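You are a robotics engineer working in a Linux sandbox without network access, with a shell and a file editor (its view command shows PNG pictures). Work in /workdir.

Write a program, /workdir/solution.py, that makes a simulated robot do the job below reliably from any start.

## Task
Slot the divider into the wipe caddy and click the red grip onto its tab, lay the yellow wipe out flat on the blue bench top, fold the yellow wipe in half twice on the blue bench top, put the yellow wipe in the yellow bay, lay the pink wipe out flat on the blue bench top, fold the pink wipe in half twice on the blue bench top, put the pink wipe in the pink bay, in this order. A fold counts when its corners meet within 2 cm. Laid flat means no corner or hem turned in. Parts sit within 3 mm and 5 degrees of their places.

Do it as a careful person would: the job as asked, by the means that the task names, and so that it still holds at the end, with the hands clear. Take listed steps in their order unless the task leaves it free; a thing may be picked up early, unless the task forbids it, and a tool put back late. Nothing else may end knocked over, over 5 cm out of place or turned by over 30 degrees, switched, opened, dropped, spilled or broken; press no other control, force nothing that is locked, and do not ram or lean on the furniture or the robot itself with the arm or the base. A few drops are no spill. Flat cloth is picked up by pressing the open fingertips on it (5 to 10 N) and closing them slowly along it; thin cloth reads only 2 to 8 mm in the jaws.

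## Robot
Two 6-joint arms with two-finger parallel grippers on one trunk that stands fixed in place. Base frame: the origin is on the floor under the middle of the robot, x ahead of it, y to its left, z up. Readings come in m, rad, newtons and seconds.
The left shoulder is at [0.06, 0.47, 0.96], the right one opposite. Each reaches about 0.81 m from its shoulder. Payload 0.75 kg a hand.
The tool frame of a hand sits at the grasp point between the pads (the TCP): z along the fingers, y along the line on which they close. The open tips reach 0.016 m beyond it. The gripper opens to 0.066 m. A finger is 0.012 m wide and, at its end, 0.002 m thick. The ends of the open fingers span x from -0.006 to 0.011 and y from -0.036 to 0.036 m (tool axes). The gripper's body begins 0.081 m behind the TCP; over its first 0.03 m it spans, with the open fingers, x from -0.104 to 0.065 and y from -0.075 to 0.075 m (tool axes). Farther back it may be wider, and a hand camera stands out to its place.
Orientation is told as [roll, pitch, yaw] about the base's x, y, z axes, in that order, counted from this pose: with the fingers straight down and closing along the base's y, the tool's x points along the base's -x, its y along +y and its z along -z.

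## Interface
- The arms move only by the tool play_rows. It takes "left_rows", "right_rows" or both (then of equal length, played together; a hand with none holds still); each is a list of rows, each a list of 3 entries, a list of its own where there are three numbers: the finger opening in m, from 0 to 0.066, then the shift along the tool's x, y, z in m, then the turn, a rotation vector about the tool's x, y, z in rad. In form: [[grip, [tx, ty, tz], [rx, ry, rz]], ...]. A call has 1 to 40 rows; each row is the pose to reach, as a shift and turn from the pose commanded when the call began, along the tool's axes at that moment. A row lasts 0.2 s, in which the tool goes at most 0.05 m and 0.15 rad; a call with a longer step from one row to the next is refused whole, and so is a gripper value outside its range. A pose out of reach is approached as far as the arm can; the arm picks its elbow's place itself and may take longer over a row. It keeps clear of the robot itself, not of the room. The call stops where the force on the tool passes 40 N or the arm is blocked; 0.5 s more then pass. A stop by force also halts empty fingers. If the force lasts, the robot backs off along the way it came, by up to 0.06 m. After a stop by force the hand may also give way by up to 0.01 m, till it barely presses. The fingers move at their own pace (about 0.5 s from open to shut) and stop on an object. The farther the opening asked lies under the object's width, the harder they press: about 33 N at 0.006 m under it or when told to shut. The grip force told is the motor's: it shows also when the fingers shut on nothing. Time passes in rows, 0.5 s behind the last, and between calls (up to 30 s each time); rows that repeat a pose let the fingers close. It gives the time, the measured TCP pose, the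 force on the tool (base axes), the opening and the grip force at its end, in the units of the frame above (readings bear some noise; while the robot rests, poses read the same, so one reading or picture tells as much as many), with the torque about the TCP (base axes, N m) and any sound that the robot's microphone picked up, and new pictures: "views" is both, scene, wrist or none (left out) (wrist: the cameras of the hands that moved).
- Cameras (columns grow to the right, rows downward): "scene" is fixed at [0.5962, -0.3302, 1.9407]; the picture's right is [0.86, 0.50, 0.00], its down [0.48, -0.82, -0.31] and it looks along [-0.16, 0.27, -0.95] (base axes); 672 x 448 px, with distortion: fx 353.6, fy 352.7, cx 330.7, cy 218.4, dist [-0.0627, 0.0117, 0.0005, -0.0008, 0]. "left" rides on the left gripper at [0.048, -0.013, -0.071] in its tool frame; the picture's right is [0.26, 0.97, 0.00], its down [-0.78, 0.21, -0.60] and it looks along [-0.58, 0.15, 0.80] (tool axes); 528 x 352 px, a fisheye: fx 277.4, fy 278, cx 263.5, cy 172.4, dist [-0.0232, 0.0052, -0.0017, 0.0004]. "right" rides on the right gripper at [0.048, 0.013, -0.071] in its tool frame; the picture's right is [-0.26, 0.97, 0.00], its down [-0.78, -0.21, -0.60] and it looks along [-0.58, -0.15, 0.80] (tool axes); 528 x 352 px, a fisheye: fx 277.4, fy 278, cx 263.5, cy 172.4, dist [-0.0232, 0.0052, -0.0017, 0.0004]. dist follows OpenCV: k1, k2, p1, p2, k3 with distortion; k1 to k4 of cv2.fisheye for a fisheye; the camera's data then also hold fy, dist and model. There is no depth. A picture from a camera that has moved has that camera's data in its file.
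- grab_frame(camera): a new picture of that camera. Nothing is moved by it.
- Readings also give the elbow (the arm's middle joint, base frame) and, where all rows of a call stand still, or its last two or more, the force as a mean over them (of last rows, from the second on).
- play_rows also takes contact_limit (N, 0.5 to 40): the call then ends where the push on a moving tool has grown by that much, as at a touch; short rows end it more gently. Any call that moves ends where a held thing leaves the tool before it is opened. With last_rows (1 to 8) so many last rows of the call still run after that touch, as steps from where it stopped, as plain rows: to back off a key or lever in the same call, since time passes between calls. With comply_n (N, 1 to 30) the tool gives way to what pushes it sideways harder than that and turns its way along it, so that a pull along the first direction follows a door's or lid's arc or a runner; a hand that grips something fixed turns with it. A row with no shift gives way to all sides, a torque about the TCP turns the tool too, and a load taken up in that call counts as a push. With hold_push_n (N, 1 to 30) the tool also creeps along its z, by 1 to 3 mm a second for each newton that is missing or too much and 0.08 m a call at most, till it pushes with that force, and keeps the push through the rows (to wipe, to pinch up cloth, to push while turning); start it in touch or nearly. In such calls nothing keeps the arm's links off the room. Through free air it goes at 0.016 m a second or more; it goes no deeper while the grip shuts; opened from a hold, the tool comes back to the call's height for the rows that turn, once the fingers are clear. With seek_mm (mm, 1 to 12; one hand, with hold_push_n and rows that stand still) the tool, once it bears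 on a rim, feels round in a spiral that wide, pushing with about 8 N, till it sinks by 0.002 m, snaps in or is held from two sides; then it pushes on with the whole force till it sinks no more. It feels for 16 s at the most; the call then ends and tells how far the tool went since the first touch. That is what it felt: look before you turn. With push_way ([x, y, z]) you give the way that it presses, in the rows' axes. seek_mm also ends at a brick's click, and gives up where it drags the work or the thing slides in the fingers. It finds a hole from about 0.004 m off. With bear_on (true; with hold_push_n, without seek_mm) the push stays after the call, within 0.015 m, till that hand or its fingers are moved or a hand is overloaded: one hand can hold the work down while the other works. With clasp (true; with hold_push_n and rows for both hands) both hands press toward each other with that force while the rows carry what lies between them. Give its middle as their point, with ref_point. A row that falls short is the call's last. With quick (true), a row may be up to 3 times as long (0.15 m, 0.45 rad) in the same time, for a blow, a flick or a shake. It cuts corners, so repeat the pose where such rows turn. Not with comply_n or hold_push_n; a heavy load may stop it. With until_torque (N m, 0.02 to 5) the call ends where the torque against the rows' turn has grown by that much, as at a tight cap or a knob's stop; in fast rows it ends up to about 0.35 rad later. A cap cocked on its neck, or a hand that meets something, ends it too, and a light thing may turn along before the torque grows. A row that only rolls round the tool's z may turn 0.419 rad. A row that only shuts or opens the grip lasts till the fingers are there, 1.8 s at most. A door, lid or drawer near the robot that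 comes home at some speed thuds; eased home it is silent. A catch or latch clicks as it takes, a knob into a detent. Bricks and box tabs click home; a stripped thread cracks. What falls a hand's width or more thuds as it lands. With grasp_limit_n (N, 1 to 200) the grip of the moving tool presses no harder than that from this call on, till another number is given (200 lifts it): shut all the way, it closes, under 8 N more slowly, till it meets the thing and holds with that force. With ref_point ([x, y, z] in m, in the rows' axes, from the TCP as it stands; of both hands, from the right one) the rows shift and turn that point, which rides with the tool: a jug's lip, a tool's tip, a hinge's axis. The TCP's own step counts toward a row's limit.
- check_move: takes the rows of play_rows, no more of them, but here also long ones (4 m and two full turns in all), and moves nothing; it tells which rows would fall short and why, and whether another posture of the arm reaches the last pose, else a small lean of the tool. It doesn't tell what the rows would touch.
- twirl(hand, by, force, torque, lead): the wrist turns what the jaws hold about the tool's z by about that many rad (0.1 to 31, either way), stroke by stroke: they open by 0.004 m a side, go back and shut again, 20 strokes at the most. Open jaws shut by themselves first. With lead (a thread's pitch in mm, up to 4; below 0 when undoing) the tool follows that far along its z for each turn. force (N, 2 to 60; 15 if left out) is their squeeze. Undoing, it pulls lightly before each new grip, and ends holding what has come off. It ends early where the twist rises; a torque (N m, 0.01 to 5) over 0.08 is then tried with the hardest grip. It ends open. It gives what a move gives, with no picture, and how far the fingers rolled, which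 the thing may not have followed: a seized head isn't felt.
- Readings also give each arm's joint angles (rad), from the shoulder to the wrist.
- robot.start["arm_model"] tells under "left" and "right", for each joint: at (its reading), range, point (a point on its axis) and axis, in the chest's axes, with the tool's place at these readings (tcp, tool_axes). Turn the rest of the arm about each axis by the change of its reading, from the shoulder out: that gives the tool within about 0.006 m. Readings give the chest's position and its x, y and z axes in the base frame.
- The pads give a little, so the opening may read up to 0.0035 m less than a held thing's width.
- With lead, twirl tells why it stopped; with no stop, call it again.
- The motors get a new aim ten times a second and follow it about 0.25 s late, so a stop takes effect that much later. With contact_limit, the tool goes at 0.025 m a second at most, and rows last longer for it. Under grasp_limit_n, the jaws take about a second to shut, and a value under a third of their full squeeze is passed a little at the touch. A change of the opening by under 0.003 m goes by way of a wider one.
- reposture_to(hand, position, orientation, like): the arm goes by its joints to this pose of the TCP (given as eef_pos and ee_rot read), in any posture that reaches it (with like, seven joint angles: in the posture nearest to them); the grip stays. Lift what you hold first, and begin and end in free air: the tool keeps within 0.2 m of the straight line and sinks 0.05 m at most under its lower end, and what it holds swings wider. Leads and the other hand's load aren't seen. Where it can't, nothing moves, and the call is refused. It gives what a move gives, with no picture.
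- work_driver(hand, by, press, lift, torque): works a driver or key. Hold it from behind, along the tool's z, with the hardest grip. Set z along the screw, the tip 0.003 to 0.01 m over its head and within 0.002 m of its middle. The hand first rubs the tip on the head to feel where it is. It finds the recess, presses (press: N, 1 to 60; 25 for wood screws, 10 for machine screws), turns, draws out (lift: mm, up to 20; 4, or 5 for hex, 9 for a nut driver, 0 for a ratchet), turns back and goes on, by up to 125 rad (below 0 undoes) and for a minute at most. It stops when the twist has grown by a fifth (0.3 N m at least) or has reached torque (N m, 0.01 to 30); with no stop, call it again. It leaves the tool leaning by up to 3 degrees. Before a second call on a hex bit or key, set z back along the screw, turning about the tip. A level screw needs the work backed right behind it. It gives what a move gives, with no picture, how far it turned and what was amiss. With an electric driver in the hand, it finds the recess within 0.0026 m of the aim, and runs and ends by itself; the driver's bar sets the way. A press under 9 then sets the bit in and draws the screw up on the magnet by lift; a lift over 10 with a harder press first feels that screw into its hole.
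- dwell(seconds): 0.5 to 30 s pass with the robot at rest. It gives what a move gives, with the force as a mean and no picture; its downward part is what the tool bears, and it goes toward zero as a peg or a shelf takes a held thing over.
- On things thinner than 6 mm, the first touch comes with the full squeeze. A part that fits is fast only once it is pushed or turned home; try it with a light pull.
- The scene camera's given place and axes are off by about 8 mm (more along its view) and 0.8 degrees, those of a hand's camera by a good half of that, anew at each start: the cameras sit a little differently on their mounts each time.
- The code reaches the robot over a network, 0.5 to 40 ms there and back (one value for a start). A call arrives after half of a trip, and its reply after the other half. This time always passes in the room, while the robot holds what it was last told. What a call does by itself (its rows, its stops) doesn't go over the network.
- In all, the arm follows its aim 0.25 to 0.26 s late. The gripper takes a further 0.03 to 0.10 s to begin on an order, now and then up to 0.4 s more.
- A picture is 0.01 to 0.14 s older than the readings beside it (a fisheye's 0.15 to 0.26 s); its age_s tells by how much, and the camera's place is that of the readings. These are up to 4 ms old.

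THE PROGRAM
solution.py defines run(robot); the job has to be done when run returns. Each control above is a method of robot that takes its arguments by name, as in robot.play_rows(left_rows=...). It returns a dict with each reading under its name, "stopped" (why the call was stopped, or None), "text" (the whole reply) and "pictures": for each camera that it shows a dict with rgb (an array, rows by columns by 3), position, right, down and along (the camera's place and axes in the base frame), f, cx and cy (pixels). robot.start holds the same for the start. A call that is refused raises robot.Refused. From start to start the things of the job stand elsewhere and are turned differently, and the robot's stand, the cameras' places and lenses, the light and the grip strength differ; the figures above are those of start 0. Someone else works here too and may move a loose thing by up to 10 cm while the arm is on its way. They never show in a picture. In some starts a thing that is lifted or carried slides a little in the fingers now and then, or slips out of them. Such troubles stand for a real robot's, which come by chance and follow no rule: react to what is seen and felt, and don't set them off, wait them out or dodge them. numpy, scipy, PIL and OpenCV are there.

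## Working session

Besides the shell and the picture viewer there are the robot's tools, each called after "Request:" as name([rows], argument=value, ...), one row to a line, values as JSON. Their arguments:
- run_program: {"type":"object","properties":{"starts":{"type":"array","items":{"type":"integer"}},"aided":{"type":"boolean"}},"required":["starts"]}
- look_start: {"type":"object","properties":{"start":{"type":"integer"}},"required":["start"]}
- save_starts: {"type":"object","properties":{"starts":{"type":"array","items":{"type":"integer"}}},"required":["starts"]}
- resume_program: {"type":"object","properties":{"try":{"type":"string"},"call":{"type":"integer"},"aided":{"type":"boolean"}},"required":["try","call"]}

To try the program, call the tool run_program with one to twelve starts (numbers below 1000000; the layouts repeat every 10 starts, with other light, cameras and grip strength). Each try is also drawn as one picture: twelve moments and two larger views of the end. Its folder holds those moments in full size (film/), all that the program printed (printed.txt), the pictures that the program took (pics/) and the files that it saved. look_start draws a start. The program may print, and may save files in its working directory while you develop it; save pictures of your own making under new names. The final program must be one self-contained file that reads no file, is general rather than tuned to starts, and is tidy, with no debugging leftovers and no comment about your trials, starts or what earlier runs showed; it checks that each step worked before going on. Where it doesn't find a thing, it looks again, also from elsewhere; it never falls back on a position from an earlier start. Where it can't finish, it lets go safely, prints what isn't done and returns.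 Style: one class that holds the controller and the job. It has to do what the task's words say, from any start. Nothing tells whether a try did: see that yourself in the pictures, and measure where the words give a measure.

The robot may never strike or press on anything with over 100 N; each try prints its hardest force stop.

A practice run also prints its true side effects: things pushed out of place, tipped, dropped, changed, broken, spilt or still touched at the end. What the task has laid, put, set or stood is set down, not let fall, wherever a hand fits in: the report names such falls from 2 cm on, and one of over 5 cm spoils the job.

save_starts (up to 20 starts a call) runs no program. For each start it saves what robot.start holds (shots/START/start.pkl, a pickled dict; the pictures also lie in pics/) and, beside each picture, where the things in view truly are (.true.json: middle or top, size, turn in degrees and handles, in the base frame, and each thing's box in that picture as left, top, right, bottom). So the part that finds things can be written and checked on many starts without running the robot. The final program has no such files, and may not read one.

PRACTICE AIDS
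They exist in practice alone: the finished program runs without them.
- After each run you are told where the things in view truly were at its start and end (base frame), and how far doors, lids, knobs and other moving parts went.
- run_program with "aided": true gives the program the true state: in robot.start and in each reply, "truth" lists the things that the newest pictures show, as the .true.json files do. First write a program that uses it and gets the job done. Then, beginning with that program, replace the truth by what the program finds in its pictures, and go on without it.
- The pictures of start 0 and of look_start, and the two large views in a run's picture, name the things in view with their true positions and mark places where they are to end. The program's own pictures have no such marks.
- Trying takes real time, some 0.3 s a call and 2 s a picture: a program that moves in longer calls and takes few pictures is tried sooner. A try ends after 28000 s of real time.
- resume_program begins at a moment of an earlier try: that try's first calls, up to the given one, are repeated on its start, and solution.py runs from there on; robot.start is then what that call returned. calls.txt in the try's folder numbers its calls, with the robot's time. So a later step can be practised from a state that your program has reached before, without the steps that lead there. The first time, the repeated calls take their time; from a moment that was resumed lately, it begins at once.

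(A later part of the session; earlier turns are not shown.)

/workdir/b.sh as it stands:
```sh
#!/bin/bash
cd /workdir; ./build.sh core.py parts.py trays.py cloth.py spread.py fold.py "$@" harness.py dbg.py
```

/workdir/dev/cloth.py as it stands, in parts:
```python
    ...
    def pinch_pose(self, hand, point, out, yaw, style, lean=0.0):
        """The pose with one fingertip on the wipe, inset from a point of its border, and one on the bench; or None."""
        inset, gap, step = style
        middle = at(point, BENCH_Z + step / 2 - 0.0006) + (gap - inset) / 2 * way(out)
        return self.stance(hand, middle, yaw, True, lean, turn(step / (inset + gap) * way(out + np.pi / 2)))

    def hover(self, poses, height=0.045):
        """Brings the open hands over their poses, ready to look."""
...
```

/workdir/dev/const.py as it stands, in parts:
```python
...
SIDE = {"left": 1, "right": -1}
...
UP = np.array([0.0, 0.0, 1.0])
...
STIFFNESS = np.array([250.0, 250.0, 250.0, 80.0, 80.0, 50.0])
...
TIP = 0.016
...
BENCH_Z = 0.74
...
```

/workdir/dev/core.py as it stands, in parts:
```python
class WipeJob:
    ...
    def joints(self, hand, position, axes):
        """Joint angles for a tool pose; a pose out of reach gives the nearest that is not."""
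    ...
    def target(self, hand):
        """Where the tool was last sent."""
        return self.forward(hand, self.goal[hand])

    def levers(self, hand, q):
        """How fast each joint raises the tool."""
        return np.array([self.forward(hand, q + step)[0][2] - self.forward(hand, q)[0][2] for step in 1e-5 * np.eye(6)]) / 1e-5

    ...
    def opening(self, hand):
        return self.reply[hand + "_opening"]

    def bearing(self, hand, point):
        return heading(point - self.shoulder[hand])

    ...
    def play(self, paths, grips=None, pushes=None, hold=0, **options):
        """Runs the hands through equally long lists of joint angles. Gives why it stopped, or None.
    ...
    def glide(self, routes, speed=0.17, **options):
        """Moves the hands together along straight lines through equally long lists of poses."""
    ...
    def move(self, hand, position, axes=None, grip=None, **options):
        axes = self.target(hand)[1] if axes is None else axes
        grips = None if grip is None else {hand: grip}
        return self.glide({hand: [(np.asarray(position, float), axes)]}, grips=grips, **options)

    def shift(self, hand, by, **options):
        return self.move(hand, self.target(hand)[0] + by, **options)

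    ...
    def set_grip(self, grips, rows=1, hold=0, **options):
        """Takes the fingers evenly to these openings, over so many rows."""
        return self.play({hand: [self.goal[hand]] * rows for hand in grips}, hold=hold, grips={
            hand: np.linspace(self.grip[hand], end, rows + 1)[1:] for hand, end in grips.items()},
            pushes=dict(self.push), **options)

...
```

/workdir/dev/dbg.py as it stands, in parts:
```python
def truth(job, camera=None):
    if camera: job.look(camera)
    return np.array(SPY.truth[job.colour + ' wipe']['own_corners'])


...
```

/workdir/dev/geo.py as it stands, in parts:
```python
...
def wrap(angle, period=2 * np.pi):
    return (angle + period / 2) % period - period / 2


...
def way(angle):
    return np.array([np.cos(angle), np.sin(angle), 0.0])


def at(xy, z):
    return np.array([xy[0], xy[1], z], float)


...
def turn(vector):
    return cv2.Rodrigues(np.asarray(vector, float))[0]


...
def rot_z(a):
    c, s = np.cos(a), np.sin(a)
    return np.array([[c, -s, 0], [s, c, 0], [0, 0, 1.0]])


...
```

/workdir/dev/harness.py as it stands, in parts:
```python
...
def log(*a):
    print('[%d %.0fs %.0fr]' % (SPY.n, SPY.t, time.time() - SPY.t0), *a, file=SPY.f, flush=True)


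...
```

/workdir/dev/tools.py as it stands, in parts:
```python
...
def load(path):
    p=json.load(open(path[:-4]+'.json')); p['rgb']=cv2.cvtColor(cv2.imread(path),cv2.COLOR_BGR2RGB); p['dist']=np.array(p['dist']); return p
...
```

```bash
cd /workdir; cat dev/spread.py dev/trays.py dev/shape.py
```

```text
    # ------------------------------------------------------------ spreading a wipe

    def grab(self):
        """Pinches the wipe where it is widest, well away from all rims. Gives the hand that has it."""
        mask = self.wipe_mask(self.survey(), BENCH_Z + 0.02)
        if mask is None:
            raise RuntimeError("the %s wipe was not found" % self.colour)
        points = map_points(np.argwhere(mask), BENCH_Z + 0.003)
        room = cv2.distanceTransform(np.uint8(mask), cv2.DIST_L2, 5)[mask] * CELL
        rims = [outline(outline_of(pose, size), 0.01)[0] for pose, size, _ in self.boxes()[1:]]
        rims.append(placed(self.caddy, np.outer(np.linspace(-0.1, 0.1, 21), [0, 1, 0])))
        clear = KDTree(np.vstack(rims)[:, :2]).query(points[:, :2])[0]
        point = points[np.argmax(np.minimum(room, 0.04) + 2 * np.minimum(clear, 0.045) + 0.1 * room)]
        for hand in HANDS:
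            pose = self.stance(hand, point, self.bearing(hand, point), True)
            if pose is not None and (hand == "right" or point[1] > self.wall):
                self.hover({hand: pose}, 0.08)
                self.pinch({hand: pose}, 0.05)
                self.inward[hand] = None
                return hand
        raise RuntimeError("the %s wipe is out of reach" % self.colour)

    def catch_pose(self, hand, corner, out):
        """The best pose to pinch a corner that points toward out, or None."""
        options = []
        for skew in (0.0, -0.25, 0.25, -0.5, 0.5):
            for yaw in (out + skew + np.pi / 2, out + skew - np.pi / 2):
                pose = self.pinch_pose(hand, corner, out + skew, yaw, HEM)
                if pose is not None:
                    other = {OTHER[hand]: self.target(OTHER[hand])}
                    room = min(self.clearance({hand: (pose[0] + lift * UP, pose[1]), **other}) for lift in (0, 0.05))
                    cost = abs(wrap(yaw - self.bearing(hand, corner))) + 6 * abs(skew) + 80 * max(0.04 - room, 0)
                    options += [(cost, pose, out + skew)] * int(room > 0.005)
        if not options:
            raise RuntimeError("the wipe's corner is out of reach")
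        return min(options, key=lambda option: option[0])[1:]

    def catch(self, corners):
        """Pinches a corner with each of the hands; each is given by its point and the heading in which it points."""
        self.hover({hand: self.catch_pose(hand, *corner)[0] for hand, corner in corners.items()})
        poses, outs = {}, {}
        for hand, (corner, out) in corners.items():
            view = self.look(hand)
            points = map_points(np.argwhere(to_map(view, getattr(view, self.colour), BENCH_Z + WIPE_THICKNESS)))
            points = points[np.linalg.norm(points - at(corner, BENCH_Z), axis=1) < 0.026]
            ahead = (points - corner) @ way(out)
            if len(points) < 15 or ahead.max() > 0.022:
                raise RuntimeError("the wipe's corner is not where it was")
            seen = points[ahead > ahead.max() - 0.003].mean(0) + 0.002 * way(out)
            log('catch', hand, 'scene->wrist', (1000 * (seen - corner)[:2]).round(0), 'out %.2f' % out, 'truth', nearest(self, seen))  # dev
            poses[hand], outs[hand] = self.catch_pose(hand, seen, out)
        self.pinch(poses, HEM[0] + HEM[1], outs)
        for hand in corners:
            self.inward[hand] = wrap(outs[hand] + np.pi - self.yaw(hand))

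    def farthest_tip(self, held):
        """The point and heading of the tip of the wipe's outline that lies farthest from the held points."""
        def distance(tip):
            return min(np.linalg.norm((tip.point - point)[:2]) for point in held)

        mask = self.wipe_mask(self.look("scene"))
        tips = [] if mask is None else [tip for tip in tips_of(mask) if distance(tip) > 0.1]
        if not tips:
            raise RuntimeError("no corner of the wipe shows")
        tip = max(tips, key=lambda tip: distance(tip) - 0.03 * abs(tip.angle - np.pi / 2))
        return tip.point, tip.out

    def hang_length(self):
        """How far the wipe hangs below the left hand, as the right hand's camera sees it."""
        top = self.tip("left")
        axes = attitude(self.bearing("right", top), 1.1)
        self.swing({"right": (top - 0.23 * UP + axes @ [0.05, 0, -0.24], axes)}, grips={"right": OPEN}, hold=2)
        view = self.look("right")
        self.park(["right"])
        found = blobs(getattr(view, self.colour), 1500)
        if not found:
            raise RuntimeError("the wipe does not hang from the hand")
        seen = rays(view, np.argwhere(found[0])[:, ::-1])
        ahead = unit((top - view.place) * [1, 1, 0])
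        lowest = view.place[2] + np.percentile(seen[:, 2] / (seen @ ahead), 0.05) * ((top - view.place) @ ahead)
        return np.clip(top[2] - lowest, 0.15, 1.42 * WIPE)

    def trail_by_one(self):
        """Lifts the wipe with the left hand and draws it out across the bench, so that its lowest corner trails."""
        top = at(self.site + [0.05, 0.14, 0], BENCH_Z + 0.47)
        yaw = self.bearing("left", top)
        self.carry({"left": [np.r_[at(self.tip("left"), top[2] - 0.1), self.yaw("left")], np.r_[top, yaw]]})
        self.check_hold("left")
        length = self.hang_length()
        log('length', length, rel(self, 'left', truth(self)))  # dev
        drop = min(length - 0.07, 0.22)
        route = [np.r_[self.site + [0.09, along - 0.11, length + rise], -np.pi / 2]
                 for along, rise in ((-0.02, 0.04), (0, 0.015), (0.12, -0.03), (0.09 + drop, -drop))]
        self.carry({"left": route[:1]}, lean=0.6, hold=3)
        self.carry({"left": route[1:]}, lean=0.6, speed=0.12)
        self.check_hold("left")

    def pair_marks(self, middle, span):
        """Fingertips and yaws with which the two hands hold an edge whose wipe trails away from the robot."""
        return {hand: np.r_[middle + [0, SIDE[hand] * span / 2, 0],
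                            0.0 if self.inward[hand] is None else -SIDE[hand] * np.pi / 4 - self.inward[hand]] for hand in HANDS}

    def stretch(self):
        """Lifts the wipe with both hands, turns it across the bench and pulls until it is taut. Gives the span."""
        tips = {hand: self.tip(hand) for hand in HANDS}
        line, centre = (tips["left"] - tips["right"]) * [1, 1, 0], (tips["left"] + tips["right"]) / 2
        span, top = max(np.linalg.norm(line) - 0.02, 0.19), self.site + [0.13, 0, 0.32]
        ends = self.pair_marks(top, span)
        routes = {hand: [] for hand in HANDS}
        for t in np.linspace(0, 1, 7)[1:]:
            across = way(heading(line) + t * wrap(np.pi / 2 - heading(line)))
            middle = at(centre + t * (top - centre), centre[2] + np.sqrt(t) * (top - centre)[2])
            for hand in HANDS:
                yaws = [wrap(yaw - self.bearing(hand, top)) for yaw in (self.yaw(hand), ends[hand][3])]
                routes[hand].append(np.r_[middle + SIDE[hand] * span / 2 * across,
                                          self.bearing(hand, top) + yaws[0] + t * (yaws[1] - yaws[0])])
        self.carry(routes, lean=0.2)
        while True:
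            span += 0.015
            self.carry({hand: [mark] for hand, mark in self.pair_marks(top, span).items()}, lean=0.2)
            self.check_hold(*HANDS)
            left, right = (position + TIP * axes[:, 2] for position, axes in map(self.pose, HANDS))
            reached = np.linalg.norm(left - right)
            if reached < span - 0.009 or span > 1.42 * WIPE:
                log('span %.3f reached %.4f' % (span, reached), [self.opening(h) for h in HANDS], truth(self, 'scene').round(3).tolist())  # dev
                return reached

    def trail_by_both(self, span, longest, shortest, rest):
        """Lays out what hangs between the hands by drawing it toward the robot; they end at the height rest."""
        start = shortest + 0.05 + 2 * (longest - shortest)
        run = [(start + 0.01, longest + 0.03), (start, longest), (shortest - 0.01, shortest - 0.025),
               (0.04, max(rest, 0.045)), (0.008, max(rest, 0.03)), (0.0, rest)]
        marks = [self.pair_marks(self.site + [0.018 + out, 0, height], span) for out, height in run]
        self.carry({hand: [marks[0][hand]] for hand in HANDS}, hold=4)
        self.carry({hand: [mark[hand] for mark in marks[1:]] for hand in HANDS}, speed=0.11, hold=1)
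        self.check_hold(*HANDS)

    def find_edge(self):
        """From any heap, gets the two ends of one of the wipe's edges into the hands. Gives their span."""
        if self.grab() == "right":
            self.release("right")
            self.grab()
        self.trail_by_one()
        self.catch({"right": self.farthest_tip([self.tip("left")])})
        span = self.stretch()
        for _ in range(3):
            self.trail_by_both(span - 0.01, 0.26, 0.19, 0.06)
            held = [self.tip(hand) for hand in HANDS]
            self.set_grip({"left": 0.035}, rows=2)
            self.shift("left", 0.06 * UP)
            self.park(["left"])
            self.catch({"left": self.farthest_tip(held)})
            span = self.stretch()
            if abs(span - (WIPE - 0.028)) < 0.02:
                return span
        raise RuntimeError("no edge of the wipe was found")

    def take_edge(self, quad):
        """Takes two sound corners of a wipe that lies nearly flat. Gives their span, or None if there are none."""
        if quad is None or quad.sides.min() < 0.8 * WIPE:
            return None
        for right, left in ((1, 2), (0, 3)):
            length = np.linalg.norm(quad.corners[right] - quad.corners[left])
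            if quad.gaps[[right, left]].max() < 0.012 and abs(length - WIPE) < 0.015:
                self.catch({hand: (quad.corners[k], quad.outs[k]) for hand, k in (("right", right), ("left", left))})
                for hand in HANDS:
                    self.inward[hand] += np.pi * right
                return self.stretch()
        return None

    def lies_flat(self, quad):
        """Whether the wipe is a full square, with no corner or hem turned in, where both hands can fold it."""
        return quad is not None and np.abs(quad.sides - WIPE).max() < 0.012 and quad.gaps.max() < 0.0105 \
            and quad.bends.max() < 0.007 and np.abs(quad.corners[[0, 3], 0] - self.site[0] - 0.015).max() < 0.035 \
            and abs(quad.corners[:, 1].mean() - self.site[1]) < 0.03

    def spread(self):
        """Lays the wipe out flat on the bench. Gives its outline."""
        quad, relaid = None, 0
        for _ in range(3):
            try:
                span = self.take_edge(quad) if relaid < 2 else None
                relaid = 0 if span is None else relaid + 1
                log('RELAY' if span else 'SCRATCH')  # dev
                self.trail_by_both((span or self.find_edge()) - 0.003, 0.29, 0.275, 0.005)
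                self.let_go({hand: SIDE[hand] * 0.75 * np.pi for hand in HANDS}, 0.02, 0.018)
            except RuntimeError as trouble:
                log('TROUBLE', trouble)  # dev
                self.put_down()
                relaid += 1
            quad = self.wipe_shape()
            if self.lies_flat(quad):
                return quad
        raise RuntimeError("the %s wipe does not lie flat" % self.colour)

    # ------------------------------------------------------------ making room on the bench

    def intrusion(self, poses, margin):
        """How deep trays at these poses reach into the place for the wipe, widened by a margin."""
        points = tray_rims(poses)
        return np.minimum(np.minimum(self.site[0] + WIPE + margin - points[..., 0], points[..., 1] - self.wall),
                          self.site[1] + WIPE / 2 + margin - points[..., 1]).max(-1)

    def tray_grasps(self, shade, cloth):
        """The ways to take a tray by its rim, the best first: the hand, and its pose in the tray's own frame."""
        options, near_cloth = [], grown(cloth, 15)
        for hand, side, along, flip, lean in product(HANDS, range(4), np.linspace(-0.07, 0.07, 5), (0, np.pi), np.linspace(-0.75, 0.75, 7)):
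            tip = rot_z(side * np.pi / 2) @ [along, TRAY_SIZE[1 - side % 2] / 2 - 0.002, BENCH_Z + 0.012]
            axes = attitude(side * np.pi / 2 + flip, lean)
            grasp = hand, tip - TIP * axes[:, 2], axes
            if map_at(near_cloth, placed(self.trays[shade], tip)) == 0 and self.tray_poses(shade, grasp, [self.trays[shade]]):
                options.append((abs(lean) + 3 * abs(along), grasp))
        return [grasp for _, grasp in sorted(options, key=lambda option: option[0])]

    def tray_poses(self, shade, grasp, path):
        """The poses of a hand that leads a tray through a list of poses, or None where it cannot."""
        hand, position, axes = grasp
        poses = [(placed(pose, position), rot_z(pose[2]) @ axes) for pose in path]
        if all(self.reaches(hand, *pose) for pose in poses[::-1]) and all(self.clearance({hand: pose}, shade) > 0.01 for pose in poses) \
                and np.all(np.abs(np.diff([self.joints(hand, *pose)[5] for pose in poses])) < 1.0):
            return poses
        return None

    def tray_way(self, shade, goals):
        """The way to the first of some poses to which a tray can be slid: a hand, its poses and the goal; or None."""
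        view, start = self.look("scene"), self.trays[shade]
        cloth = to_map(view, view.yellow | view.pink, TRAY_RIM)
        blocked = ~map_polygon(outline_of(self.bench + [OVERHANG / 2, 0, 0], np.add(BENCH_SIZE, [OVERHANG, 0])))
        for pose, size, _ in self.boxes(shade)[1:]:
            blocked |= map_polygon(outline_of(pose, np.add(size, 0.016)))
        for wipe in blobs(cloth, 800):
            if not (wipe & map_polygon(outline_of(start, TRAY_SIZE))).any():
                blocked |= wipe

        def touches(poses):
            return np.sum(map_at(blocked, tray_rims(poses)) > 0.5, -1)

        grasps, steps = self.tray_grasps(shade, cloth), np.linspace(0, 1, 13)[:, None]
        goals = goals[touches(goals) <= touches(start)][:3000]
        while len(goals):
            paths = [start + np.minimum(steps * [1, 1, haste], 1) * (goals[0] - start) for haste in (1, 2)]
            for path, grasp in product([path for path in paths if touches(path).max() <= touches(start)], grasps):
                poses = self.tray_poses(shade, grasp, path)
                if poses:
                    return grasp[0], poses, goals[0]
            goals = goals[np.abs(goals - goals[0]).max(1) > 0.015]
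        return None

    def slide_tray(self, shade, goals):
        """Slides a tray by its rim to the first of some poses to which the way is free."""
        plan = self.tray_way(shade, goals)
        if plan is None:
            return
        hand, poses, goal = plan
        log('tray', shade, self.trays[shade], goal, hand, np.arccos(-poses[0][1][2, 2]).round(2))  # dev
        self.hover({hand: poses[0]}, 0.05)
        self.look(hand)  # dev
        self.move(hand, *poses[0], grip=0.04, speed=0.06)
        self.set_grip({hand: 0.0}, rows=2, hold=1)
        log('rim', self.opening(hand), (1000 * (self.pose(hand)[0] - poses[0][0])).round(1)); self.look(hand)  # dev
        if self.holds(hand):
            self.glide({hand: poses[1:]}, speed=0.08, hold=1)
            self.trays[shade] = goal
        log('rim', self.opening(hand), (1000 * (self.pose(hand)[0] - poses[-1][0])).round(1)); self.look(hand)  # dev
        self.set_grip({hand: 0.03}, rows=2)
        self.move(hand, *self.leaning(hand, self.tip(hand) + 0.08 * UP, self.target(hand)[1]))
        self.see_trays()

    def see_trays(self):
        """Notes where the trays stand, keeping count of how they have been turned."""
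        for shade, pose in find_trays(self.survey(), self.bench, self.caddy).items():
            last = self.trays.get(shade, pose)[2]
            self.trays[shade] = np.r_[pose[:2], last + wrap(pose[2] - last, np.pi)]
        log('trays', self.trays, {k: (v['centre'], v['yaw']) for k, v in SPY.truth.items() if 'tray' in k})  # dev

    def make_room(self):
        """Chooses the place for the wipe, beside the caddy, and slides aside any tray that stands in it."""
        self.see_trays()
        self.wall = outline_of(self.caddy, CADDY_SIZE)[:, 1].max()
        near = max(outline_of(self.bench, BENCH_SIZE)[:, 0].min() + 0.025, 0.28)
        self.site = np.array([near, self.wall + WIPE / 2 + 0.04, BENCH_Z])
        for shade in list(self.trays) * 3:
            pose = self.trays[shade]
            if self.intrusion(pose, 0.03) > 0:
                self.homes.setdefault(shade, pose)
                square = wrap(self.bench[2] - pose[2], np.pi / 2)
                moves = np.array(list(product(np.arange(0, 0.4, 0.005), np.arange(-0.05, 0.35, 0.01),
                                              (0.0, square, square - np.pi / 2, square + np.pi / 2))))
                beyond = tray_rims(pose + moves)[..., 0].max(-1) - self.bench[0] - BENCH_SIZE[0] / 2
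                cost = 30 * np.maximum(self.intrusion(pose + moves, 0.05), 0) + 5 * np.maximum(beyond, 0) \
                    + np.linalg.norm(moves * [1, 1, 0.1], axis=1)
                self.slide_tray(shade, pose + moves[np.argsort(cost)])

    def put_trays_back(self):
        """Slides the trays back to where they stood, in as many legs as it takes."""
        shares = np.array(sorted(product(np.linspace(1, 0, 5), repeat=2), key=lambda share: -sum(share))[:-1])[:, [0, 0, 1]]
        for shade, home in reversed(self.homes.items()):
            self.see_trays()
            for _ in range(TRIES):
                if apart(self.trays[shade], home) > 0.025:
                    self.slide_tray(shade, self.trays[shade] + shares * (home - self.trays[shade]))
            if apart(self.trays[shade], home) > 0.045:
                raise RuntimeError("the %s tray is not back in its place" % shade)


# ---------------------------------------------------------------- the shape of a wipe

def border_of(mask):
    """Evenly spaced points, counter-clockwise, round the largest part of a map mask."""
    cells = max(cv2.findContours(np.uint8(mask), cv2.RETR_EXTERNAL, cv2.CHAIN_APPROX_NONE)[0], key=len)[:, 0, ::-1]
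    points = ndimage.gaussian_filter1d(map_points(np.vstack([cells, cells[:1]])), 1.0, axis=0, mode="wrap")
    run = np.r_[0, np.cumsum(np.linalg.norm(np.diff(points, axis=0), axis=1))]
    points = between(points, np.interp(np.arange(0, run[-1], CELL), run, np.arange(len(run))))
    return points if np.cross(points, np.roll(points, -1, 0))[:, 2].sum() > 0 else points[::-1]


def tips_of(mask, arm=14):
    """The pointed places of an outline, counter-clockwise: each with its point, way out and angle."""
    border = border_of(mask)
    back, ahead = (np.roll(border, side * arm, 0) - np.roll(border, side * 3, 0) for side in (1, -1))
    angles = np.arctan2(np.cross(ahead, back)[:, 2], np.sum(ahead * back, 1)) % (2 * np.pi)
    chords = np.linalg.norm(np.roll(border, arm, 0) - np.roll(border, -arm, 0), axis=1) + (angles > np.pi)
    return [SimpleNamespace(point=border[k], index=k, angle=angles[k], out=heading(-unit(back[k]) - unit(ahead[k])))
            for k in np.flatnonzero((chords == ndimage.minimum_filter1d(chords, arm + 1, mode="wrap")) & (angles < 2.5))]


def quad_of(mask):
    """The four-sided figure that fits an outline best, or None.

    Its corners run counter-clockwise from the near right one. gaps tells how far the outline
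    stays from each corner, and bends how far it strays from the side that begins there."""
    border = border_of(mask)
    middle, length, width, yaw = box_of(border)
    corners = rectangle(middle, length, width, yaw)
    corners = np.roll(corners, -np.argmin(corners[:, 0] + corners[:, 1]), 0)
    for _ in range(3):
        sides = np.roll(corners, -1, 0) - corners
        lengths = np.linalg.norm(sides, axis=1)
        along = np.einsum("nkc,kc->nk", border[:, None] - corners, sides) / lengths
        off = np.abs(np.cross(border[:, None] - corners, sides)[..., 2]) / lengths
        owned = (np.argmin(off, 1)[:, None] == np.arange(4)) & (along > 0.028) & (along < lengths - 0.028)
        if owned.sum(0).min() < 15:
            return None
        lines = [cv2.fitLine(np.float32(border[own, :2]), cv2.DIST_L1, 0, 1e-4, 1e-3)[:, 0] for own in owned.T]
        lines = np.array([[dy, -dx, dx * y - dy * x] for dx, dy, x, y in lines], float)
        meets = np.cross(np.roll(lines, 1, 0), lines)
        if np.abs(meets[:, 2]).min() < 0.5:
            return None
        corners = np.c_[meets[:, :2] / meets[:, 2:], border[:4, 2]]
    return SimpleNamespace(corners=corners, sides=np.linalg.norm(np.roll(corners, -1, 0) - corners, axis=1),
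                           gaps=np.linalg.norm(border[:, None] - corners, axis=2).min(0), bends=np.where(owned, off, 0).max(0),
                           outs=[heading(unit(corners[k] - corners[k - 1]) + unit(corners[k] - corners[k - 3])) for k in range(4)])
```

```bash
cd /workdir; cat dev/core.py
```

```text
class WipeJob:
    """The controller of both arms, and the job."""

    def __init__(self, robot):
        self.robot = robot
        self.reply = start = robot.start
        points = {hand: np.array(start["arm_model"][hand]["point"]) for hand in HANDS}
        self.shoulder = {hand: start["chest position"] + points[hand][1] for hand in HANDS}
        chain = np.vstack([points["left"][[1, 3, 5]], start["arm_model"]["left"]["tcp"]])
        self.links = np.linalg.norm(np.diff(chain, axis=0), axis=1)
        self.offset = {hand: np.zeros(6) for hand in HANDS}
        self.lag = {hand: SAG.copy() for hand in HANDS}
        self.goal = {hand: self.read_joints(hand) for hand in HANDS}
        self.grip = {hand: OPEN for hand in HANDS}
        self.push = {hand: 0.0 for hand in HANDS}
        self.mount = {}
        for hand in HANDS:
            position, axes = self.read_pose(hand)
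            place, camera = camera_of(start["pictures"][hand])
            self.mount[hand] = axes.T @ (place - position), axes.T @ camera
        self.scene_pose = camera_of(start["pictures"]["scene"])
        self.caddy = self.bench = self.tab = self.wall = self.site = self.colour = None
        self.trays, self.homes, self.inward = {}, {}, {}
        self.snapped = False

    # ------------------------------------------------------------ kinematics

    def joints(self, hand, position, axes):
        """Joint angles for a tool pose; a pose out of reach gives the nearest that is not."""
        upper, fore, tool = self.links
        wrist = position - tool * axes[:, 2] - self.shoulder[hand]
        span = min(np.linalg.norm(wrist), upper + fore - 0.003)
        slope = np.arctan2(np.hypot(wrist[0], wrist[1]), wrist[2])
        lift = slope - np.arccos((upper ** 2 + span ** 2 - fore ** 2) / (2 * upper * span))
        forearm = slope + np.arccos((fore ** 2 + span ** 2 - upper ** 2) / (2 * fore * span))
        m = (rot_z(heading(wrist)) @ rot_y(forearm)).T @ axes
        roll = wrap(np.arctan2(m[1, 2], m[0, 2]), np.pi) if abs(m[1, 2]) > 1e-9 else 0.0
        m = rot_z(-roll) @ m
        return np.array([heading(wrist), lift, forearm - lift, roll, np.arctan2(m[0, 2], m[2, 2]),
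                         np.arctan2(m[1, 0], m[1, 1])])

    def forward(self, hand, q):
        upper, fore, tool = self.links
        forearm = rot_z(q[0]) @ rot_y(q[1] + q[2])
        axes = forearm @ rot_z(q[3]) @ rot_y(q[4]) @ rot_z(q[5])
        elbow = self.shoulder[hand] + upper * (rot_z(q[0]) @ rot_y(q[1]))[:, 2]
        return elbow + fore * forearm[:, 2] + tool * axes[:, 2], axes

    def reaches(self, hand, position, axes, margin=REACH_MARGIN):
        span = np.linalg.norm(position - self.links[2] * axes[:, 2] - self.shoulder[hand])
        if not 0.14 < span < self.links[0] + self.links[1] - margin:
            return False
        q = self.joints(hand, position, axes)
        return -1.5 < q[1] < 1.33 and abs(q[3]) < min(1.45, 0.01 + 4 * abs(q[4])) and -1.7 < q[4] < 2.05 and abs(q[5]) < 2.9

    def read_pose(self, hand):
        return np.array(self.reply[hand + "_eef_pos"]), from_rpy(self.reply[hand + "_ee_rot"])

    def read_joints(self, hand):
        q = self.joints(hand, *self.read_pose(hand))
        wrist = np.array(self.reply[hand + "_joint angles"][4:]) * [-SIDE[hand], 1, -SIDE[hand]]
        return q if np.abs(q[3:] - wrist).max() < 0.01 else np.r_[q[:3], wrist]

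    def pose(self, hand):
        """Where the tool truly is."""
        return self.forward(hand, self.read_joints(hand) + self.offset[hand])

    def target(self, hand):
        """Where the tool was last sent."""
        return self.forward(hand, self.goal[hand])

    def levers(self, hand, q):
        """How fast each joint raises the tool."""
        return np.array([self.forward(hand, q + step)[0][2] - self.forward(hand, q)[0][2] for step in 1e-5 * np.eye(6)]) / 1e-5

    def command(self, hand, state):
        """The pose to command for a state: the joints' goal, their lag and a downward push."""
        goal, lag, push = state[:6], state[6:12], state[12]
        strain = -push * self.levers(hand, goal) / STIFFNESS if push else 0.0
        return self.forward(hand, goal - self.offset[hand] - lag + strain)

    def aim(self, hand):
        """The pose that the robot holds as commanded."""
        return self.command(hand, np.r_[self.goal[hand], self.lag[hand], self.push[hand]])

    def opening(self, hand):
        return self.reply[hand + "_opening"]

    def bearing(self, hand, point):
        return heading(point - self.shoulder[hand])

    def tip(self, hand):
        """Where the fingertips were last sent."""
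        position, axes = self.target(hand)
        return position + TIP * axes[:, 2]

    def yaw(self, hand):
        """The tool's turn about the upright, were it not leaning."""
        axes = self.target(hand)[1]
        tilt = np.cross(axes[:, 2], -UP)
        return heading(turn(unit(tilt) * np.arccos(np.clip(-axes[2, 2], -1, 1))) @ -axes[:, 0])

    def stance(self, hand, tip, yaw, level=False, least=0.0, tilt=np.eye(3)):
        """The most upright pose with the fingertips at a point, or None; level keeps both equally high, but for tilt."""
        toward = self.bearing(hand, tip)
        if level:
            toward = yaw + np.pi * (np.cos(yaw - toward) < 0)
        for lean in np.arange(least, 0.85 if level else 1.6, 0.02):
            axes = tilt @ attitude(yaw, lean, toward)
            if self.reaches(hand, tip - TIP * axes[:, 2], axes):
                return tip - TIP * axes[:, 2], axes
        return None

    def balls(self, hand, pose):
        """Middles and radii of balls that cover the gripper and the forearm."""
        q = self.joints(hand, *pose)
        forearm = (rot_z(q[0]) @ rot_y(q[1] + q[2]))[:, 2]
        middles = pose[0] + HAND_BALLS[:, :3] @ pose[1].T
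        return np.vstack([middles, middles[-1] - np.outer([0.06, 0.12, 0.18], forearm)]), np.r_[HAND_BALLS[:, 3], [0.04] * 3]

    def boxes(self, but=None):
        """What stands in the hands' way: x, y and heading, size and top of each."""
        trays = [(pose, TRAY_SIZE, TRAY_RIM) for shade, pose in self.trays.items() if shade != but]
        return [(np.array([PLATFORM_X - 1, 0, 0]), (2, 2), PLATFORM_Z), (self.caddy, CADDY_SIZE, CADDY_RIM),
                (self.caddy, (GRIP_SIZE[1], GRIP_SIZE[0]), GRIP_TOP)] + trays

    def clearance(self, poses, but=None):
        """How much room there is between the two arms, and between them and the things round them."""
        balls = [self.balls(hand, pose) for hand, pose in poses.items()]
        middles, radii = map(np.concatenate, zip(*balls))
        room = min(np.min(np.hypot(outside(pose, size, middles), np.maximum(middles[:, 2] - top, 0)) - radii)
                   for pose, size, top in self.boxes(but))
        if len(balls) == 2:
            (a, ra), (b, rb) = balls
            room = min(room, np.min(np.linalg.norm(a[:, None] - b, axis=2) - ra[:, None] - rb))
        return room

    # ------------------------------------------------------------ moving

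    def lag_for(self, lag, motion):
        """The lag of the soft joints after they have been driven the given way."""
        low, high = SAG - STICTION, SAG + STICTION
        return np.where(motion > 0.0007, np.clip(lag, low - 0.012, low),
                        np.where(motion < -0.0007, np.clip(lag, high, high + 0.012), lag))

    def play(self, paths, grips=None, pushes=None, hold=0, **options):
        """Runs the hands through equally long lists of joint angles. Gives why it stopped, or None.

        grips and pushes give a hand's opening and downward force, for all rows or for each."""
        count = len(next(iter(paths.values())))
        states = {}
        for hand, path in paths.items():
            openings = np.broadcast_to((grips or {}).get(hand, self.grip[hand]), count)
            forces = np.broadcast_to((pushes or {}).get(hand, 0.0), count)
            states[hand] = [np.r_[self.goal[hand], self.lag[hand], self.push[hand], self.grip[hand]]]
            for goal, force, opening in zip(path, forces, openings):
                last = states[hand][-1]
                states[hand].append(np.r_[goal, self.lag_for(last[6:12], goal - last[:6]), force, opening])
        steps = [0.0]
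        for k in range(count):
            ends = [[self.command(hand, states[hand][k + i]) for i in (0, 1)] for hand in paths]
            parts = int(max(max(np.linalg.norm(b[0] - a[0]) / 0.046, np.linalg.norm(turn_of(a[1].T @ b[1])) / 0.14)
                            for a, b in ends)) + 1
            steps += [k + (i + 1) / parts for i in range(parts)]
        steps += [count] * hold
        for first in range(0, len(steps) - 1, 40):
            part = steps[first:first + 41]
            for hand in paths:
                origin, axes = self.aim(hand)
                rows = options[hand + "_rows"] = []
                for state in between(states[hand], part[1:]):
                    position, turned = self.command(hand, state)
                    rows.append([float(state[13]), (axes.T @ (position - origin)).tolist(),
                                 turn_of(axes.T @ turned).tolist()])
            self.reply = self.robot.play_rows(**options)
            self.snapped |= "snap" in self.reply["text"]
            for hand in paths:
                self.take_up(hand, between(states[hand], np.linspace(part[0], part[-1], 200)))
            if self.reply["stopped"]:
                break
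        return self.reply["stopped"]

    def take_up(self, hand, states):
        """Notes which command stands after a call that was to run through these states."""
        stopped, state = self.reply["stopped"], states[-1]
        if stopped:
            here = self.read_pose(hand)[0]
            state = min(states, key=lambda state: np.linalg.norm(self.command(hand, state)[0] - here))
            if "row's line" not in stopped:
                state = np.r_[self.read_joints(hand) + self.offset[hand], np.zeros(7), state[13]]
        elif hand + " hand out of reach" in self.reply["text"] \
                and np.linalg.norm(self.pose(hand)[0] - self.forward(hand, state[:6])[0]) > 0.008:
            state = np.r_[self.read_joints(hand) + self.offset[hand], state[6:]]
        self.goal[hand], self.lag[hand], self.push[hand], self.grip[hand] = state[:6], state[6:12], state[12], state[13]

    def glide(self, routes, speed=0.17, **options):
        """Moves the hands together along straight lines through equally long lists of poses."""
        poses = {hand: [self.target(hand)] + list(route) for hand, route in routes.items()}
        paths = {hand: [] for hand in routes}
        for leg in range(len(next(iter(routes.values())))):
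            legs = {hand: (p[leg], p[leg + 1][0] - p[leg][0], turn_of(p[leg][1].T @ p[leg + 1][1]))
                    for hand, p in poses.items()}
            count = int(np.ceil(max(max(np.linalg.norm(shift) / (0.2 * speed), np.linalg.norm(spin) / 0.11, 1)
                                    for _, shift, spin in legs.values()) - 0.01))
            for hand, ((position, axes), shift, spin) in legs.items():
                paths[hand] += [self.joints(hand, position + shift * t, axes @ turn(spin * t))
                                for t in np.arange(1, count + 1) / count]
        return self.play(paths, **options)

    def move(self, hand, position, axes=None, grip=None, **options):
        axes = self.target(hand)[1] if axes is None else axes
        grips = None if grip is None else {hand: grip}
        return self.glide({hand: [(np.asarray(position, float), axes)]}, grips=grips, **options)

    def shift(self, hand, by, **options):
        return self.move(hand, self.target(hand)[0] + by, **options)

    def swing(self, poses, floor=None, **options):
        """Moves the hands to their poses by their joints; between its ends the way stays above floor."""
        def raised(hand, q, lowest):
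            position, axes = self.forward(hand, q)
            arm = self.joints(hand, at(position, max(position[2], lowest)), axes)[:3]
            return np.r_[arm, q[3], q[4] + (q[1:3] - arm[1:3]).sum() * np.cos(q[3]), q[5]]

        ends = {hand: (self.goal[hand], self.joints(hand, *pose)) for hand, pose in poses.items()}
        count = int(max(np.abs((b - a) / [0.06, 0.08, 0.08, 0.12, 0.12, 0.12]).max() for a, b in ends.values())) + 1
        paths = {}
        for hand, (a, b) in ends.items():
            lowest = min(self.target(hand)[0][2], poses[hand][0][2]) if floor is None else floor
            paths[hand] = [raised(hand, q, lowest) for q in np.linspace(a, b, count + 1)] + [b]
        return self.play(paths, **options)

    def carry(self, routes, speed=0.15, lean=0.0, **options):
        """Takes the fingertips together through equally long lists of (x, y, z, yaw), leaning as needed."""
        marks = {hand: np.vstack([np.r_[self.tip(hand), self.yaw(hand)], route]) for hand, route in routes.items()}
        for hand, table in marks.items():
            bearings = np.array([self.bearing(hand, mark[:3]) for mark in table])
            table[:, 3] = bearings + wrap(table[:, 3] - bearings)
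        legs = np.max([np.maximum(np.linalg.norm(np.diff(table[:, :3], axis=0), axis=1) / (0.2 * speed),
                                  np.abs(np.diff(table[:, 3])) / 0.12) for table in marks.values()], 0)
        counts = np.maximum(np.ceil(legs - 0.01), 1)
        steps = np.concatenate([k + np.arange(1, count + 1) / count for k, count in enumerate(counts)])
        paths = {}
        for hand, table in marks.items():
            poses = [self.stance(hand, mark[:3], mark[3], least=lean) for mark in between(table, np.r_[0, steps])]
            if any(pose is None for pose in poses):
                raise RuntimeError("the %s hand cannot reach" % hand)
            rest = turn_of(self.target(hand)[1] @ poses[0][1].T)
            paths[hand] = []
            for k, (position, axes) in enumerate(poses[1:]):
                eased = turn(rest * max(0, 1 - (k + 1) / 10)) @ axes
                paths[hand].append(self.joints(hand, position + TIP * (axes - eased)[:, 2], eased))
        if self.play(paths, **options):
            raise RuntimeError("the move was stopped")

    def set_grip(self, grips, rows=1, hold=0, **options):
        """Takes the fingers evenly to these openings, over so many rows."""
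        return self.play({hand: [self.goal[hand]] * rows for hand in grips}, hold=hold, grips={
            hand: np.linspace(self.grip[hand], end, rows + 1)[1:] for hand, end in grips.items()},
            pushes=dict(self.push), **options)

    def anchor(self, hand):
        """Makes the robot's command equal to the tracked one again; only in free air."""
        position, axes = self.aim(hand)
        try:
            self.reply = self.robot.reposture_to(hand=hand, position=position.tolist(), orientation=to_rpy(axes).tolist())
        except self.robot.Refused:
            self.goal[hand] = self.read_joints(hand) + self.offset[hand]

    def park(self, hands=HANDS, aside=0.0):
        """Takes the hands out of the scene camera's way."""
        poses = {hand: (self.shoulder[hand] + [0.19 - aside / 2, (0.08 + aside) * SIDE[hand], 0.08], attitude(0.4 * SIDE[hand]))
                 for hand in hands}
        poses = {hand: pose for hand, pose in poses.items() if np.linalg.norm(pose[0] - self.target(hand)[0]) > 0.02}
        if poses:
            self.swing(poses)

    # ------------------------------------------------------------ looking

    def look(self, camera):
        """A new view with the calibrated pose of its camera; a hand should have come to rest."""
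        view = make_view(self.robot.grab_frame(camera=camera)["pictures"][camera])
        if camera == "scene":
            view.place, view.axes = self.scene_pose
        else:
            view.joints = self.read_joints(camera)
            view.place, view.axes = self.camera_pose(camera, view.joints, self.offset[camera], self.mount[camera])
        return view

    def camera_pose(self, hand, q, offset, mount):
        position, axes = self.forward(hand, q + offset)
        return position + axes @ mount[0], axes @ mount[1]

    def fit_caddy(self, view, caddy):
        """The caddy's pose fitted to its edges in a view, or None where too few of them are seen."""
        for reach, scale in ((9, 3), (4, 1)):
            edges = furniture_edges(view, caddy, self.bench, reach, bench_too=False)
            if len(edges[0]) < 25:
                return None
            fit = least_squares(lambda pose: furniture_misfit(view, view.place, view.axes, pose, self.bench, edges),
                                caddy, x_scale=[1, 1, 5], loss="cauchy", f_scale=scale, max_nfev=12)
            caddy = fit.x
        log('fit_caddy', len(edges[0]), np.sum(np.abs(fit.fun) < 1), (1000 * (caddy - self.caddy)).round(1))  # dev
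        return caddy if np.sum(np.abs(fit.fun) < 1) > max(20, 0.5 * len(fit.fun)) else None

    def overview(self, known=None):
        """A scene picture with both arms out of the way, and the caddy's pose in it.

        Once wipes cover its labels, the caddy is looked for round its known pose."""
        for attempt in range(TRIES):
            self.park(aside=0.05 * attempt)
            view = self.look("scene")
            caddy = find_caddy(view)
            if known is not None:
                fitted = self.fit_caddy(view, follow_caddy(view, known, self.bench) if caddy is None else caddy)
                caddy = caddy if fitted is None else fitted
            if caddy is not None:
                return view, caddy
        raise RuntimeError("the caddy was not found")

    def survey(self):
        """Takes an overview and notes the caddy's place if it has been moved."""
        view, caddy = self.overview(self.caddy)
        if apart(caddy, self.caddy) > 0.003:
            self.caddy = caddy
        return view

    def calibration_poses(self, hand):
        """Varied poses from which a hand sees the labels and the edges of the bench."""
        if hand == "right":
            spots = [(-0.10, 0.0, 0.21, 0.0, 0.0), (-0.02, -0.08, 0.15, 1.3, 0.0), (-0.14, -0.04, 0.12, 0.3, 0.3),
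                     (-0.03, 0.08, 0.15, -1.3, 0.1), (-0.10, 0.22, 0.17, -0.7, 0.5)]
        else:
            spots = [(-0.10, 0.25, 0.21, -0.9, 0.2), (-0.13, 0.16, 0.14, -0.4, 0.5), (0.02, 0.30, 0.15, -1.7, 0.3),
                     (-0.12, 0.42, 0.24, -1.1, 0.0)]
        for x, y, height, yaw, lean in spots:
            position = placed(self.caddy, [x, y, BENCH_Z + height])
            for more in np.arange(0, 0.8, 0.05):
                axes = attitude(self.caddy[2] + yaw, lean + more, self.bearing(hand, position))
                if self.reaches(hand, position, axes, 0.02):
                    yield position, axes
                    break

    def calibrate(self):
        """Fits the joint offsets, the cameras' mounts and the furniture's place to pictures of it.

        Gives whether the caddy has stood still meanwhile."""
        scene, self.caddy = self.overview()
        self.bench = find_bench(scene)
        first = dict(self.mount), self.scene_pose, np.r_[self.caddy, self.bench]
        arm_spread = [0.03, 0.012, 0.012, 0.08, 0.04, 0.06] + [0.004] * 3 + [0.008] * 3
        spread = np.array(arm_spread * 2 + [0.008] * 3 + [0.012] * 3 + [0.05] * 6)
        shots = [("scene", scene)]

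        def unpack(x):
            arms = {hand: (part[:6], (first[0][hand][0] + part[6:9], turn(part[9:]) @ first[0][hand][1]))
                    for hand, part in zip(HANDS, (x[:12], x[12:24]))}
            return arms, (first[1][0] + x[24:27], turn(x[27:30]) @ first[1][1]), first[2] + x[30:]

        def misfit(x, scale):
            arms, scene_pose, furniture = unpack(x)
            errors = []
            for camera, view in shots:
                pose = scene_pose if camera == "scene" else self.camera_pose(camera, view.joints, *arms[camera])
                errors.append(furniture_misfit(view, *pose, furniture[:3], furniture[3:], view.edges)
                              * (3 if camera == "scene" else 1))
                if camera != "scene":
                    (place, axes), (seen, points, alongs) = arms[camera][1], view.fingers
                    errors.append(line_misfit(view, place, seen @ axes.T, points, alongs))
            errors = np.concatenate(errors) / scale
            return np.r_[0.3 * np.sign(errors) * np.sqrt(np.log1p(errors ** 2)), x / spread]

        def refit(x, views, rounds):
            for reach, scale in rounds:
                for camera, view in views:
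                    view.edges = furniture_edges(view, self.caddy, self.bench, reach)
                    if camera != "scene":
                        view.fingers = finger_edges(view, self.mount[camera], 18 if reach > 10 else reach)
                x = least_squares(misfit, x, args=(scale,), x_scale=spread, max_nfev=6).x
                arms, self.scene_pose, furniture = unpack(x)
                self.caddy, self.bench = furniture[:3], furniture[3:]
                for hand in HANDS:
                    self.goal[hand] = self.goal[hand] + arms[hand][0] - self.offset[hand]
                    self.offset[hand], self.mount[hand] = arms[hand]
                for camera, view in shots:
                    view.place, view.axes = self.scene_pose if camera == "scene" \
                        else self.camera_pose(camera, view.joints, *arms[camera])
            return x

        x = refit(np.zeros(36), shots, ((6, 6), (3, 2)))
        for hand in HANDS[::-1]:
            for pose in self.calibration_poses(hand):
                self.swing({hand: pose}, hold=2)
                view = self.look(hand)
                view.axes = view.axes @ best_turn(view, self.caddy, self.bench)
                shots.append((hand, view))
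                x = refit(x, shots[-1:], ((14, 4), (5, 1.5)))
            self.park([hand])
        refit(x, shots, ((5, 1.5), (3, 1.0)))
        return apart(find_caddy(scene), self.overview()[1]) < 0.006
```

View /workdir/v/m.png

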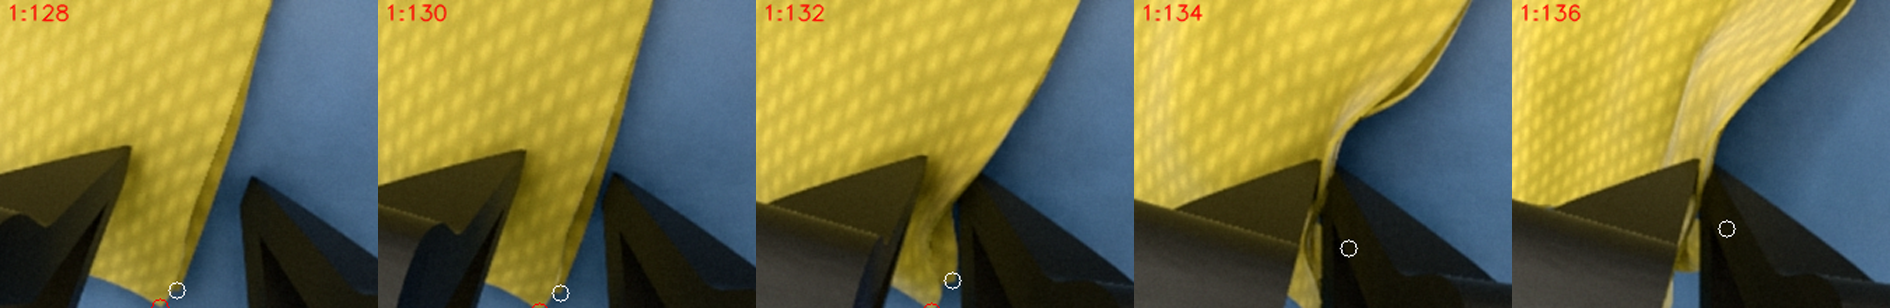

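```bash
cd /workdir; cat lg.sh dev/multi.py; cat runs/060_start1/log.txt; python3 - <<'E'
import json
t=json.load(open('/workdir/shots/1/pics/000_scene.true.json')) if __import__('os').path.exists('/workdir/shots/1/pics/000_scene.true.json') else None
import glob
f=glob.glob('/workdir/shots/1/**/*scene*.true.json',recursive=True)[0]
t=json.load(open(f))
for x in (t if isinstance(t,list) else t.get('things',t)):
    if 'wipe' in x['name'] and 'caddy' not in x['name']: print(x)
E
```

```text
#!/bin/bash
for r in "$@"; do echo "== $r"; sed 's/np.int64//g; s/np.float64//g; s/array//g; s/  */ /g' /workdir/runs/$r/log.txt | grep -v "${V:-zzzz}" | cut -c1-${W:-200}; done
import sys; sys.path.insert(0,'/workdir/dev')
from show import *
# multi.py cols scale cam first[-last] runs... ; rows = runs
cols,scale,cam=int(sys.argv[1]),float(sys.argv[2]),sys.argv[3]
a,b=(sys.argv[4].split('-')+['99999'])[:2]
ims=[]
for run in sys.argv[5:]:
    for f in sorted(glob.glob('/workdir/runs/%s/dbg/*.pkl'%run),key=lambda f:int(f.split('/')[-1].split('_')[0])):
        n,c=f.split('/')[-1][:-4].split('_',1)
        if c not in cam.split(',') or not int(a)<=int(n)<=int(b): continue
        v=D(f); im=bgr(v).copy()
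        if os.environ.get('T'):
            for col in os.environ['T'].split(','):
                t=v.d['truth'].get(col+' wipe')
                for k,p in enumerate(t['own_corners']): cv2.circle(im,tuple(np.int32(project(v,np.array(p))).tolist()),6,[(0,0,255),(0,255,0),(255,0,0),(255,255,255)][k],1)
        if os.environ.get('C'):
            x0,x1,y0,y1=map(int,os.environ['C'].split(',')); im=im[y0:y1,x0:x1].copy()
        if os.environ.get('F'): im=im[::-1,::-1].copy()
        text(im,run.split('start')[1]+':'+n); ims.append(im)
mont(ims,cols,'/workdir/v/m.png',scale)
[0 225s 0r] resumed ['/workdir/runs/057_start1/ck_122.pkl'] (np.float64(0.00020000000000000573), '/workdir/runs/057_start1/ck_122.pkl')
[128 233s 19r] down open 32.5 tip [-8.8  3.1 -0.5] corners (out, along, z) [[3, -36, 10], [7, -33, 4]]
[130 234s 27r] shut 2 open 23.5 tip [-4.7  2.6 -1.4] corners (out, along, z) [[4, -36, 11], [9, -33, 4]]
[132 236s 36r] shut 4 open 10.9 tip [-15.   -1.6  -0.8] corners (out, along, z) [[8, -33, 12], [12, -28, 2]]
[134 237s 46r] shut 6 open 2.4 tip [-19.8  -2.9  -0.4] corners (out, along, z) [[10, -32, 20], [14, -16, 1]]
[136 239s 57r] up open 2.3 tip [-34.7   0.9  34.7] corners (out, along, z) [[0, -36, 53], [13, -14, 29]]
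{'name': 'yellow wipe', 'centre': [0.339, 0.402, 0.763], 'corners': [[0.443, 0.306, 0.77], [0.377, 0.5, 0.776], [0.256, 0.418, 0.745], [0.303, 0.295, 0.79]], 'top_z': 0.796, 'own_corners': [[0.313, 0.513, 0.745], [0.333, 0.418, 0.745], [0.443, 0.306, 0.77], [0.256, 0.418, 0.745]], 'lies_open': 0.28, 'box': [450, 141, 548, 216]}
{'name': 'pink wipe', 'centre': [0.567, 0.41, 0.758], 'corners': [[0.682, 0.458, 0.741], [0.52, 0.492, 0.749], [0.534, 0.272, 0.744], [0.602, 0.281, 0.763]], 'top_z': 0.806, 'own_corners': [[0.59, 0.487, 0.741], [0.525, 0.414, 0.741], [0.534, 0.272, 0.744], [0.682, 0.458, 0.741]], 'lies_open': 0.32, 'box': [465, 231, 567, 316]}
```

```bash
cd /workdir; cat >> dev/expt.py <<'E'


def nip(self, hand, point, out, style, push=7.0, slide=1.0, lean=0.0, roll=0.0, rows=6, lift=0.04, yaw=None):
    if yaw is None:
        yaw = min((out + np.pi / 2, out - np.pi / 2), key=lambda y: abs(wrap(y - self.bearing(hand, point))))
    pose = self.pinch_pose(hand, point, out, yaw, style, lean)
    position, axes = pose; width = style[0] + style[1]
    self.hover({hand: pose}, 0.03)
    self.glide({hand: [(position + 0.02 * UP, axes), pose]}, grips={hand: width}, pushes={hand: 2.0}, speed=0.06, hold=1)
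    high = self.pose(hand)[0][2] - position[2]
    pushes = {hand: push - high / np.sum(self.levers(hand, self.goal[hand]) ** 2 / STIFFNESS)}
    self.play({hand: [self.goal[hand]]}, pushes=pushes, hold=2)
    def tell(name):
        C = truth(self, hand); p, R = self.pose(hand); tip = p + TIP * R[:, 2]
        k = np.argsort(np.linalg.norm(C - tip, axis=1))[:2]; k = k[np.argsort(FLAT_Z[k])]
        log(name, 'open %.1f' % (1000 * self.opening(hand)), 'tip', (1000 * (tip - at(point, BENCH_Z)) @ rot_z(out)).round(0), 'low,top', (1000 * (C[k] - tip) @ rot_z(out)).round().astype(int).tolist())
    steps = np.arange(1, rows + 1) / rows
    path = []
    for t in steps:
        R = turn(roll * np.interp(t, [0, 0.3, 0.6, 1], [0, 0, 1, 1]) * way(out - np.pi / 2))
        inner = position + TIP * axes[:, 2] - width / 2 * way(out) + (1 - slide) * t * width / 2 * way(out)
        middle = inner + R @ way(out) * width * (1 - t) / 2
        path.append(self.joints(hand, middle - TIP * (R @ axes)[:, 2], R @ axes))
    self.play({hand: path}, grips={hand: width * (1 - steps)}, pushes=pushes, hold=2)
    self.move(hand, self.target(hand)[0] - 0.3 * lift * way(out) + lift * UP, speed=0.06, hold=2)
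    tell('%s %s push %g slide %g roll %g rows %d out %.1f:' % (hand, style, push, slide, roll, rows, out))


def ends(job, left, right):
    global FLAT_Z
    C = truth(job, 'scene'); FLAT_Z = C[:, 2]
    for hand, kw in (('left', left), ('right', right)):
        pair = C[np.sign(C[:, 1] - C[:, 1].mean()) == SIDE[hand]]
        kw = dict(kw); aside = kw.pop('aside', 0.03); skew = kw.pop('skew', 0.0)
        corner = np.array([pair[:, 0].mean() + 0.002, SIDE[hand] * ((SIDE[hand] * pair[:, 1]).max() + 0.002), BENCH_Z])
        nip(job, hand, corner - [aside, 0, 0], SIDE[hand] * (np.pi / 2 - skew), **kw)
        job.set_grip({hand: 0.03}); job.shift(hand, 0.05 * UP)
E
./b.sh expt.py; cat > cmd.txt <<'E'
ends(job, dict(style=(0.032,0.008,0.004)), dict(style=(0.032,0.008,0.004)))
E
```

```text
(no output)
```

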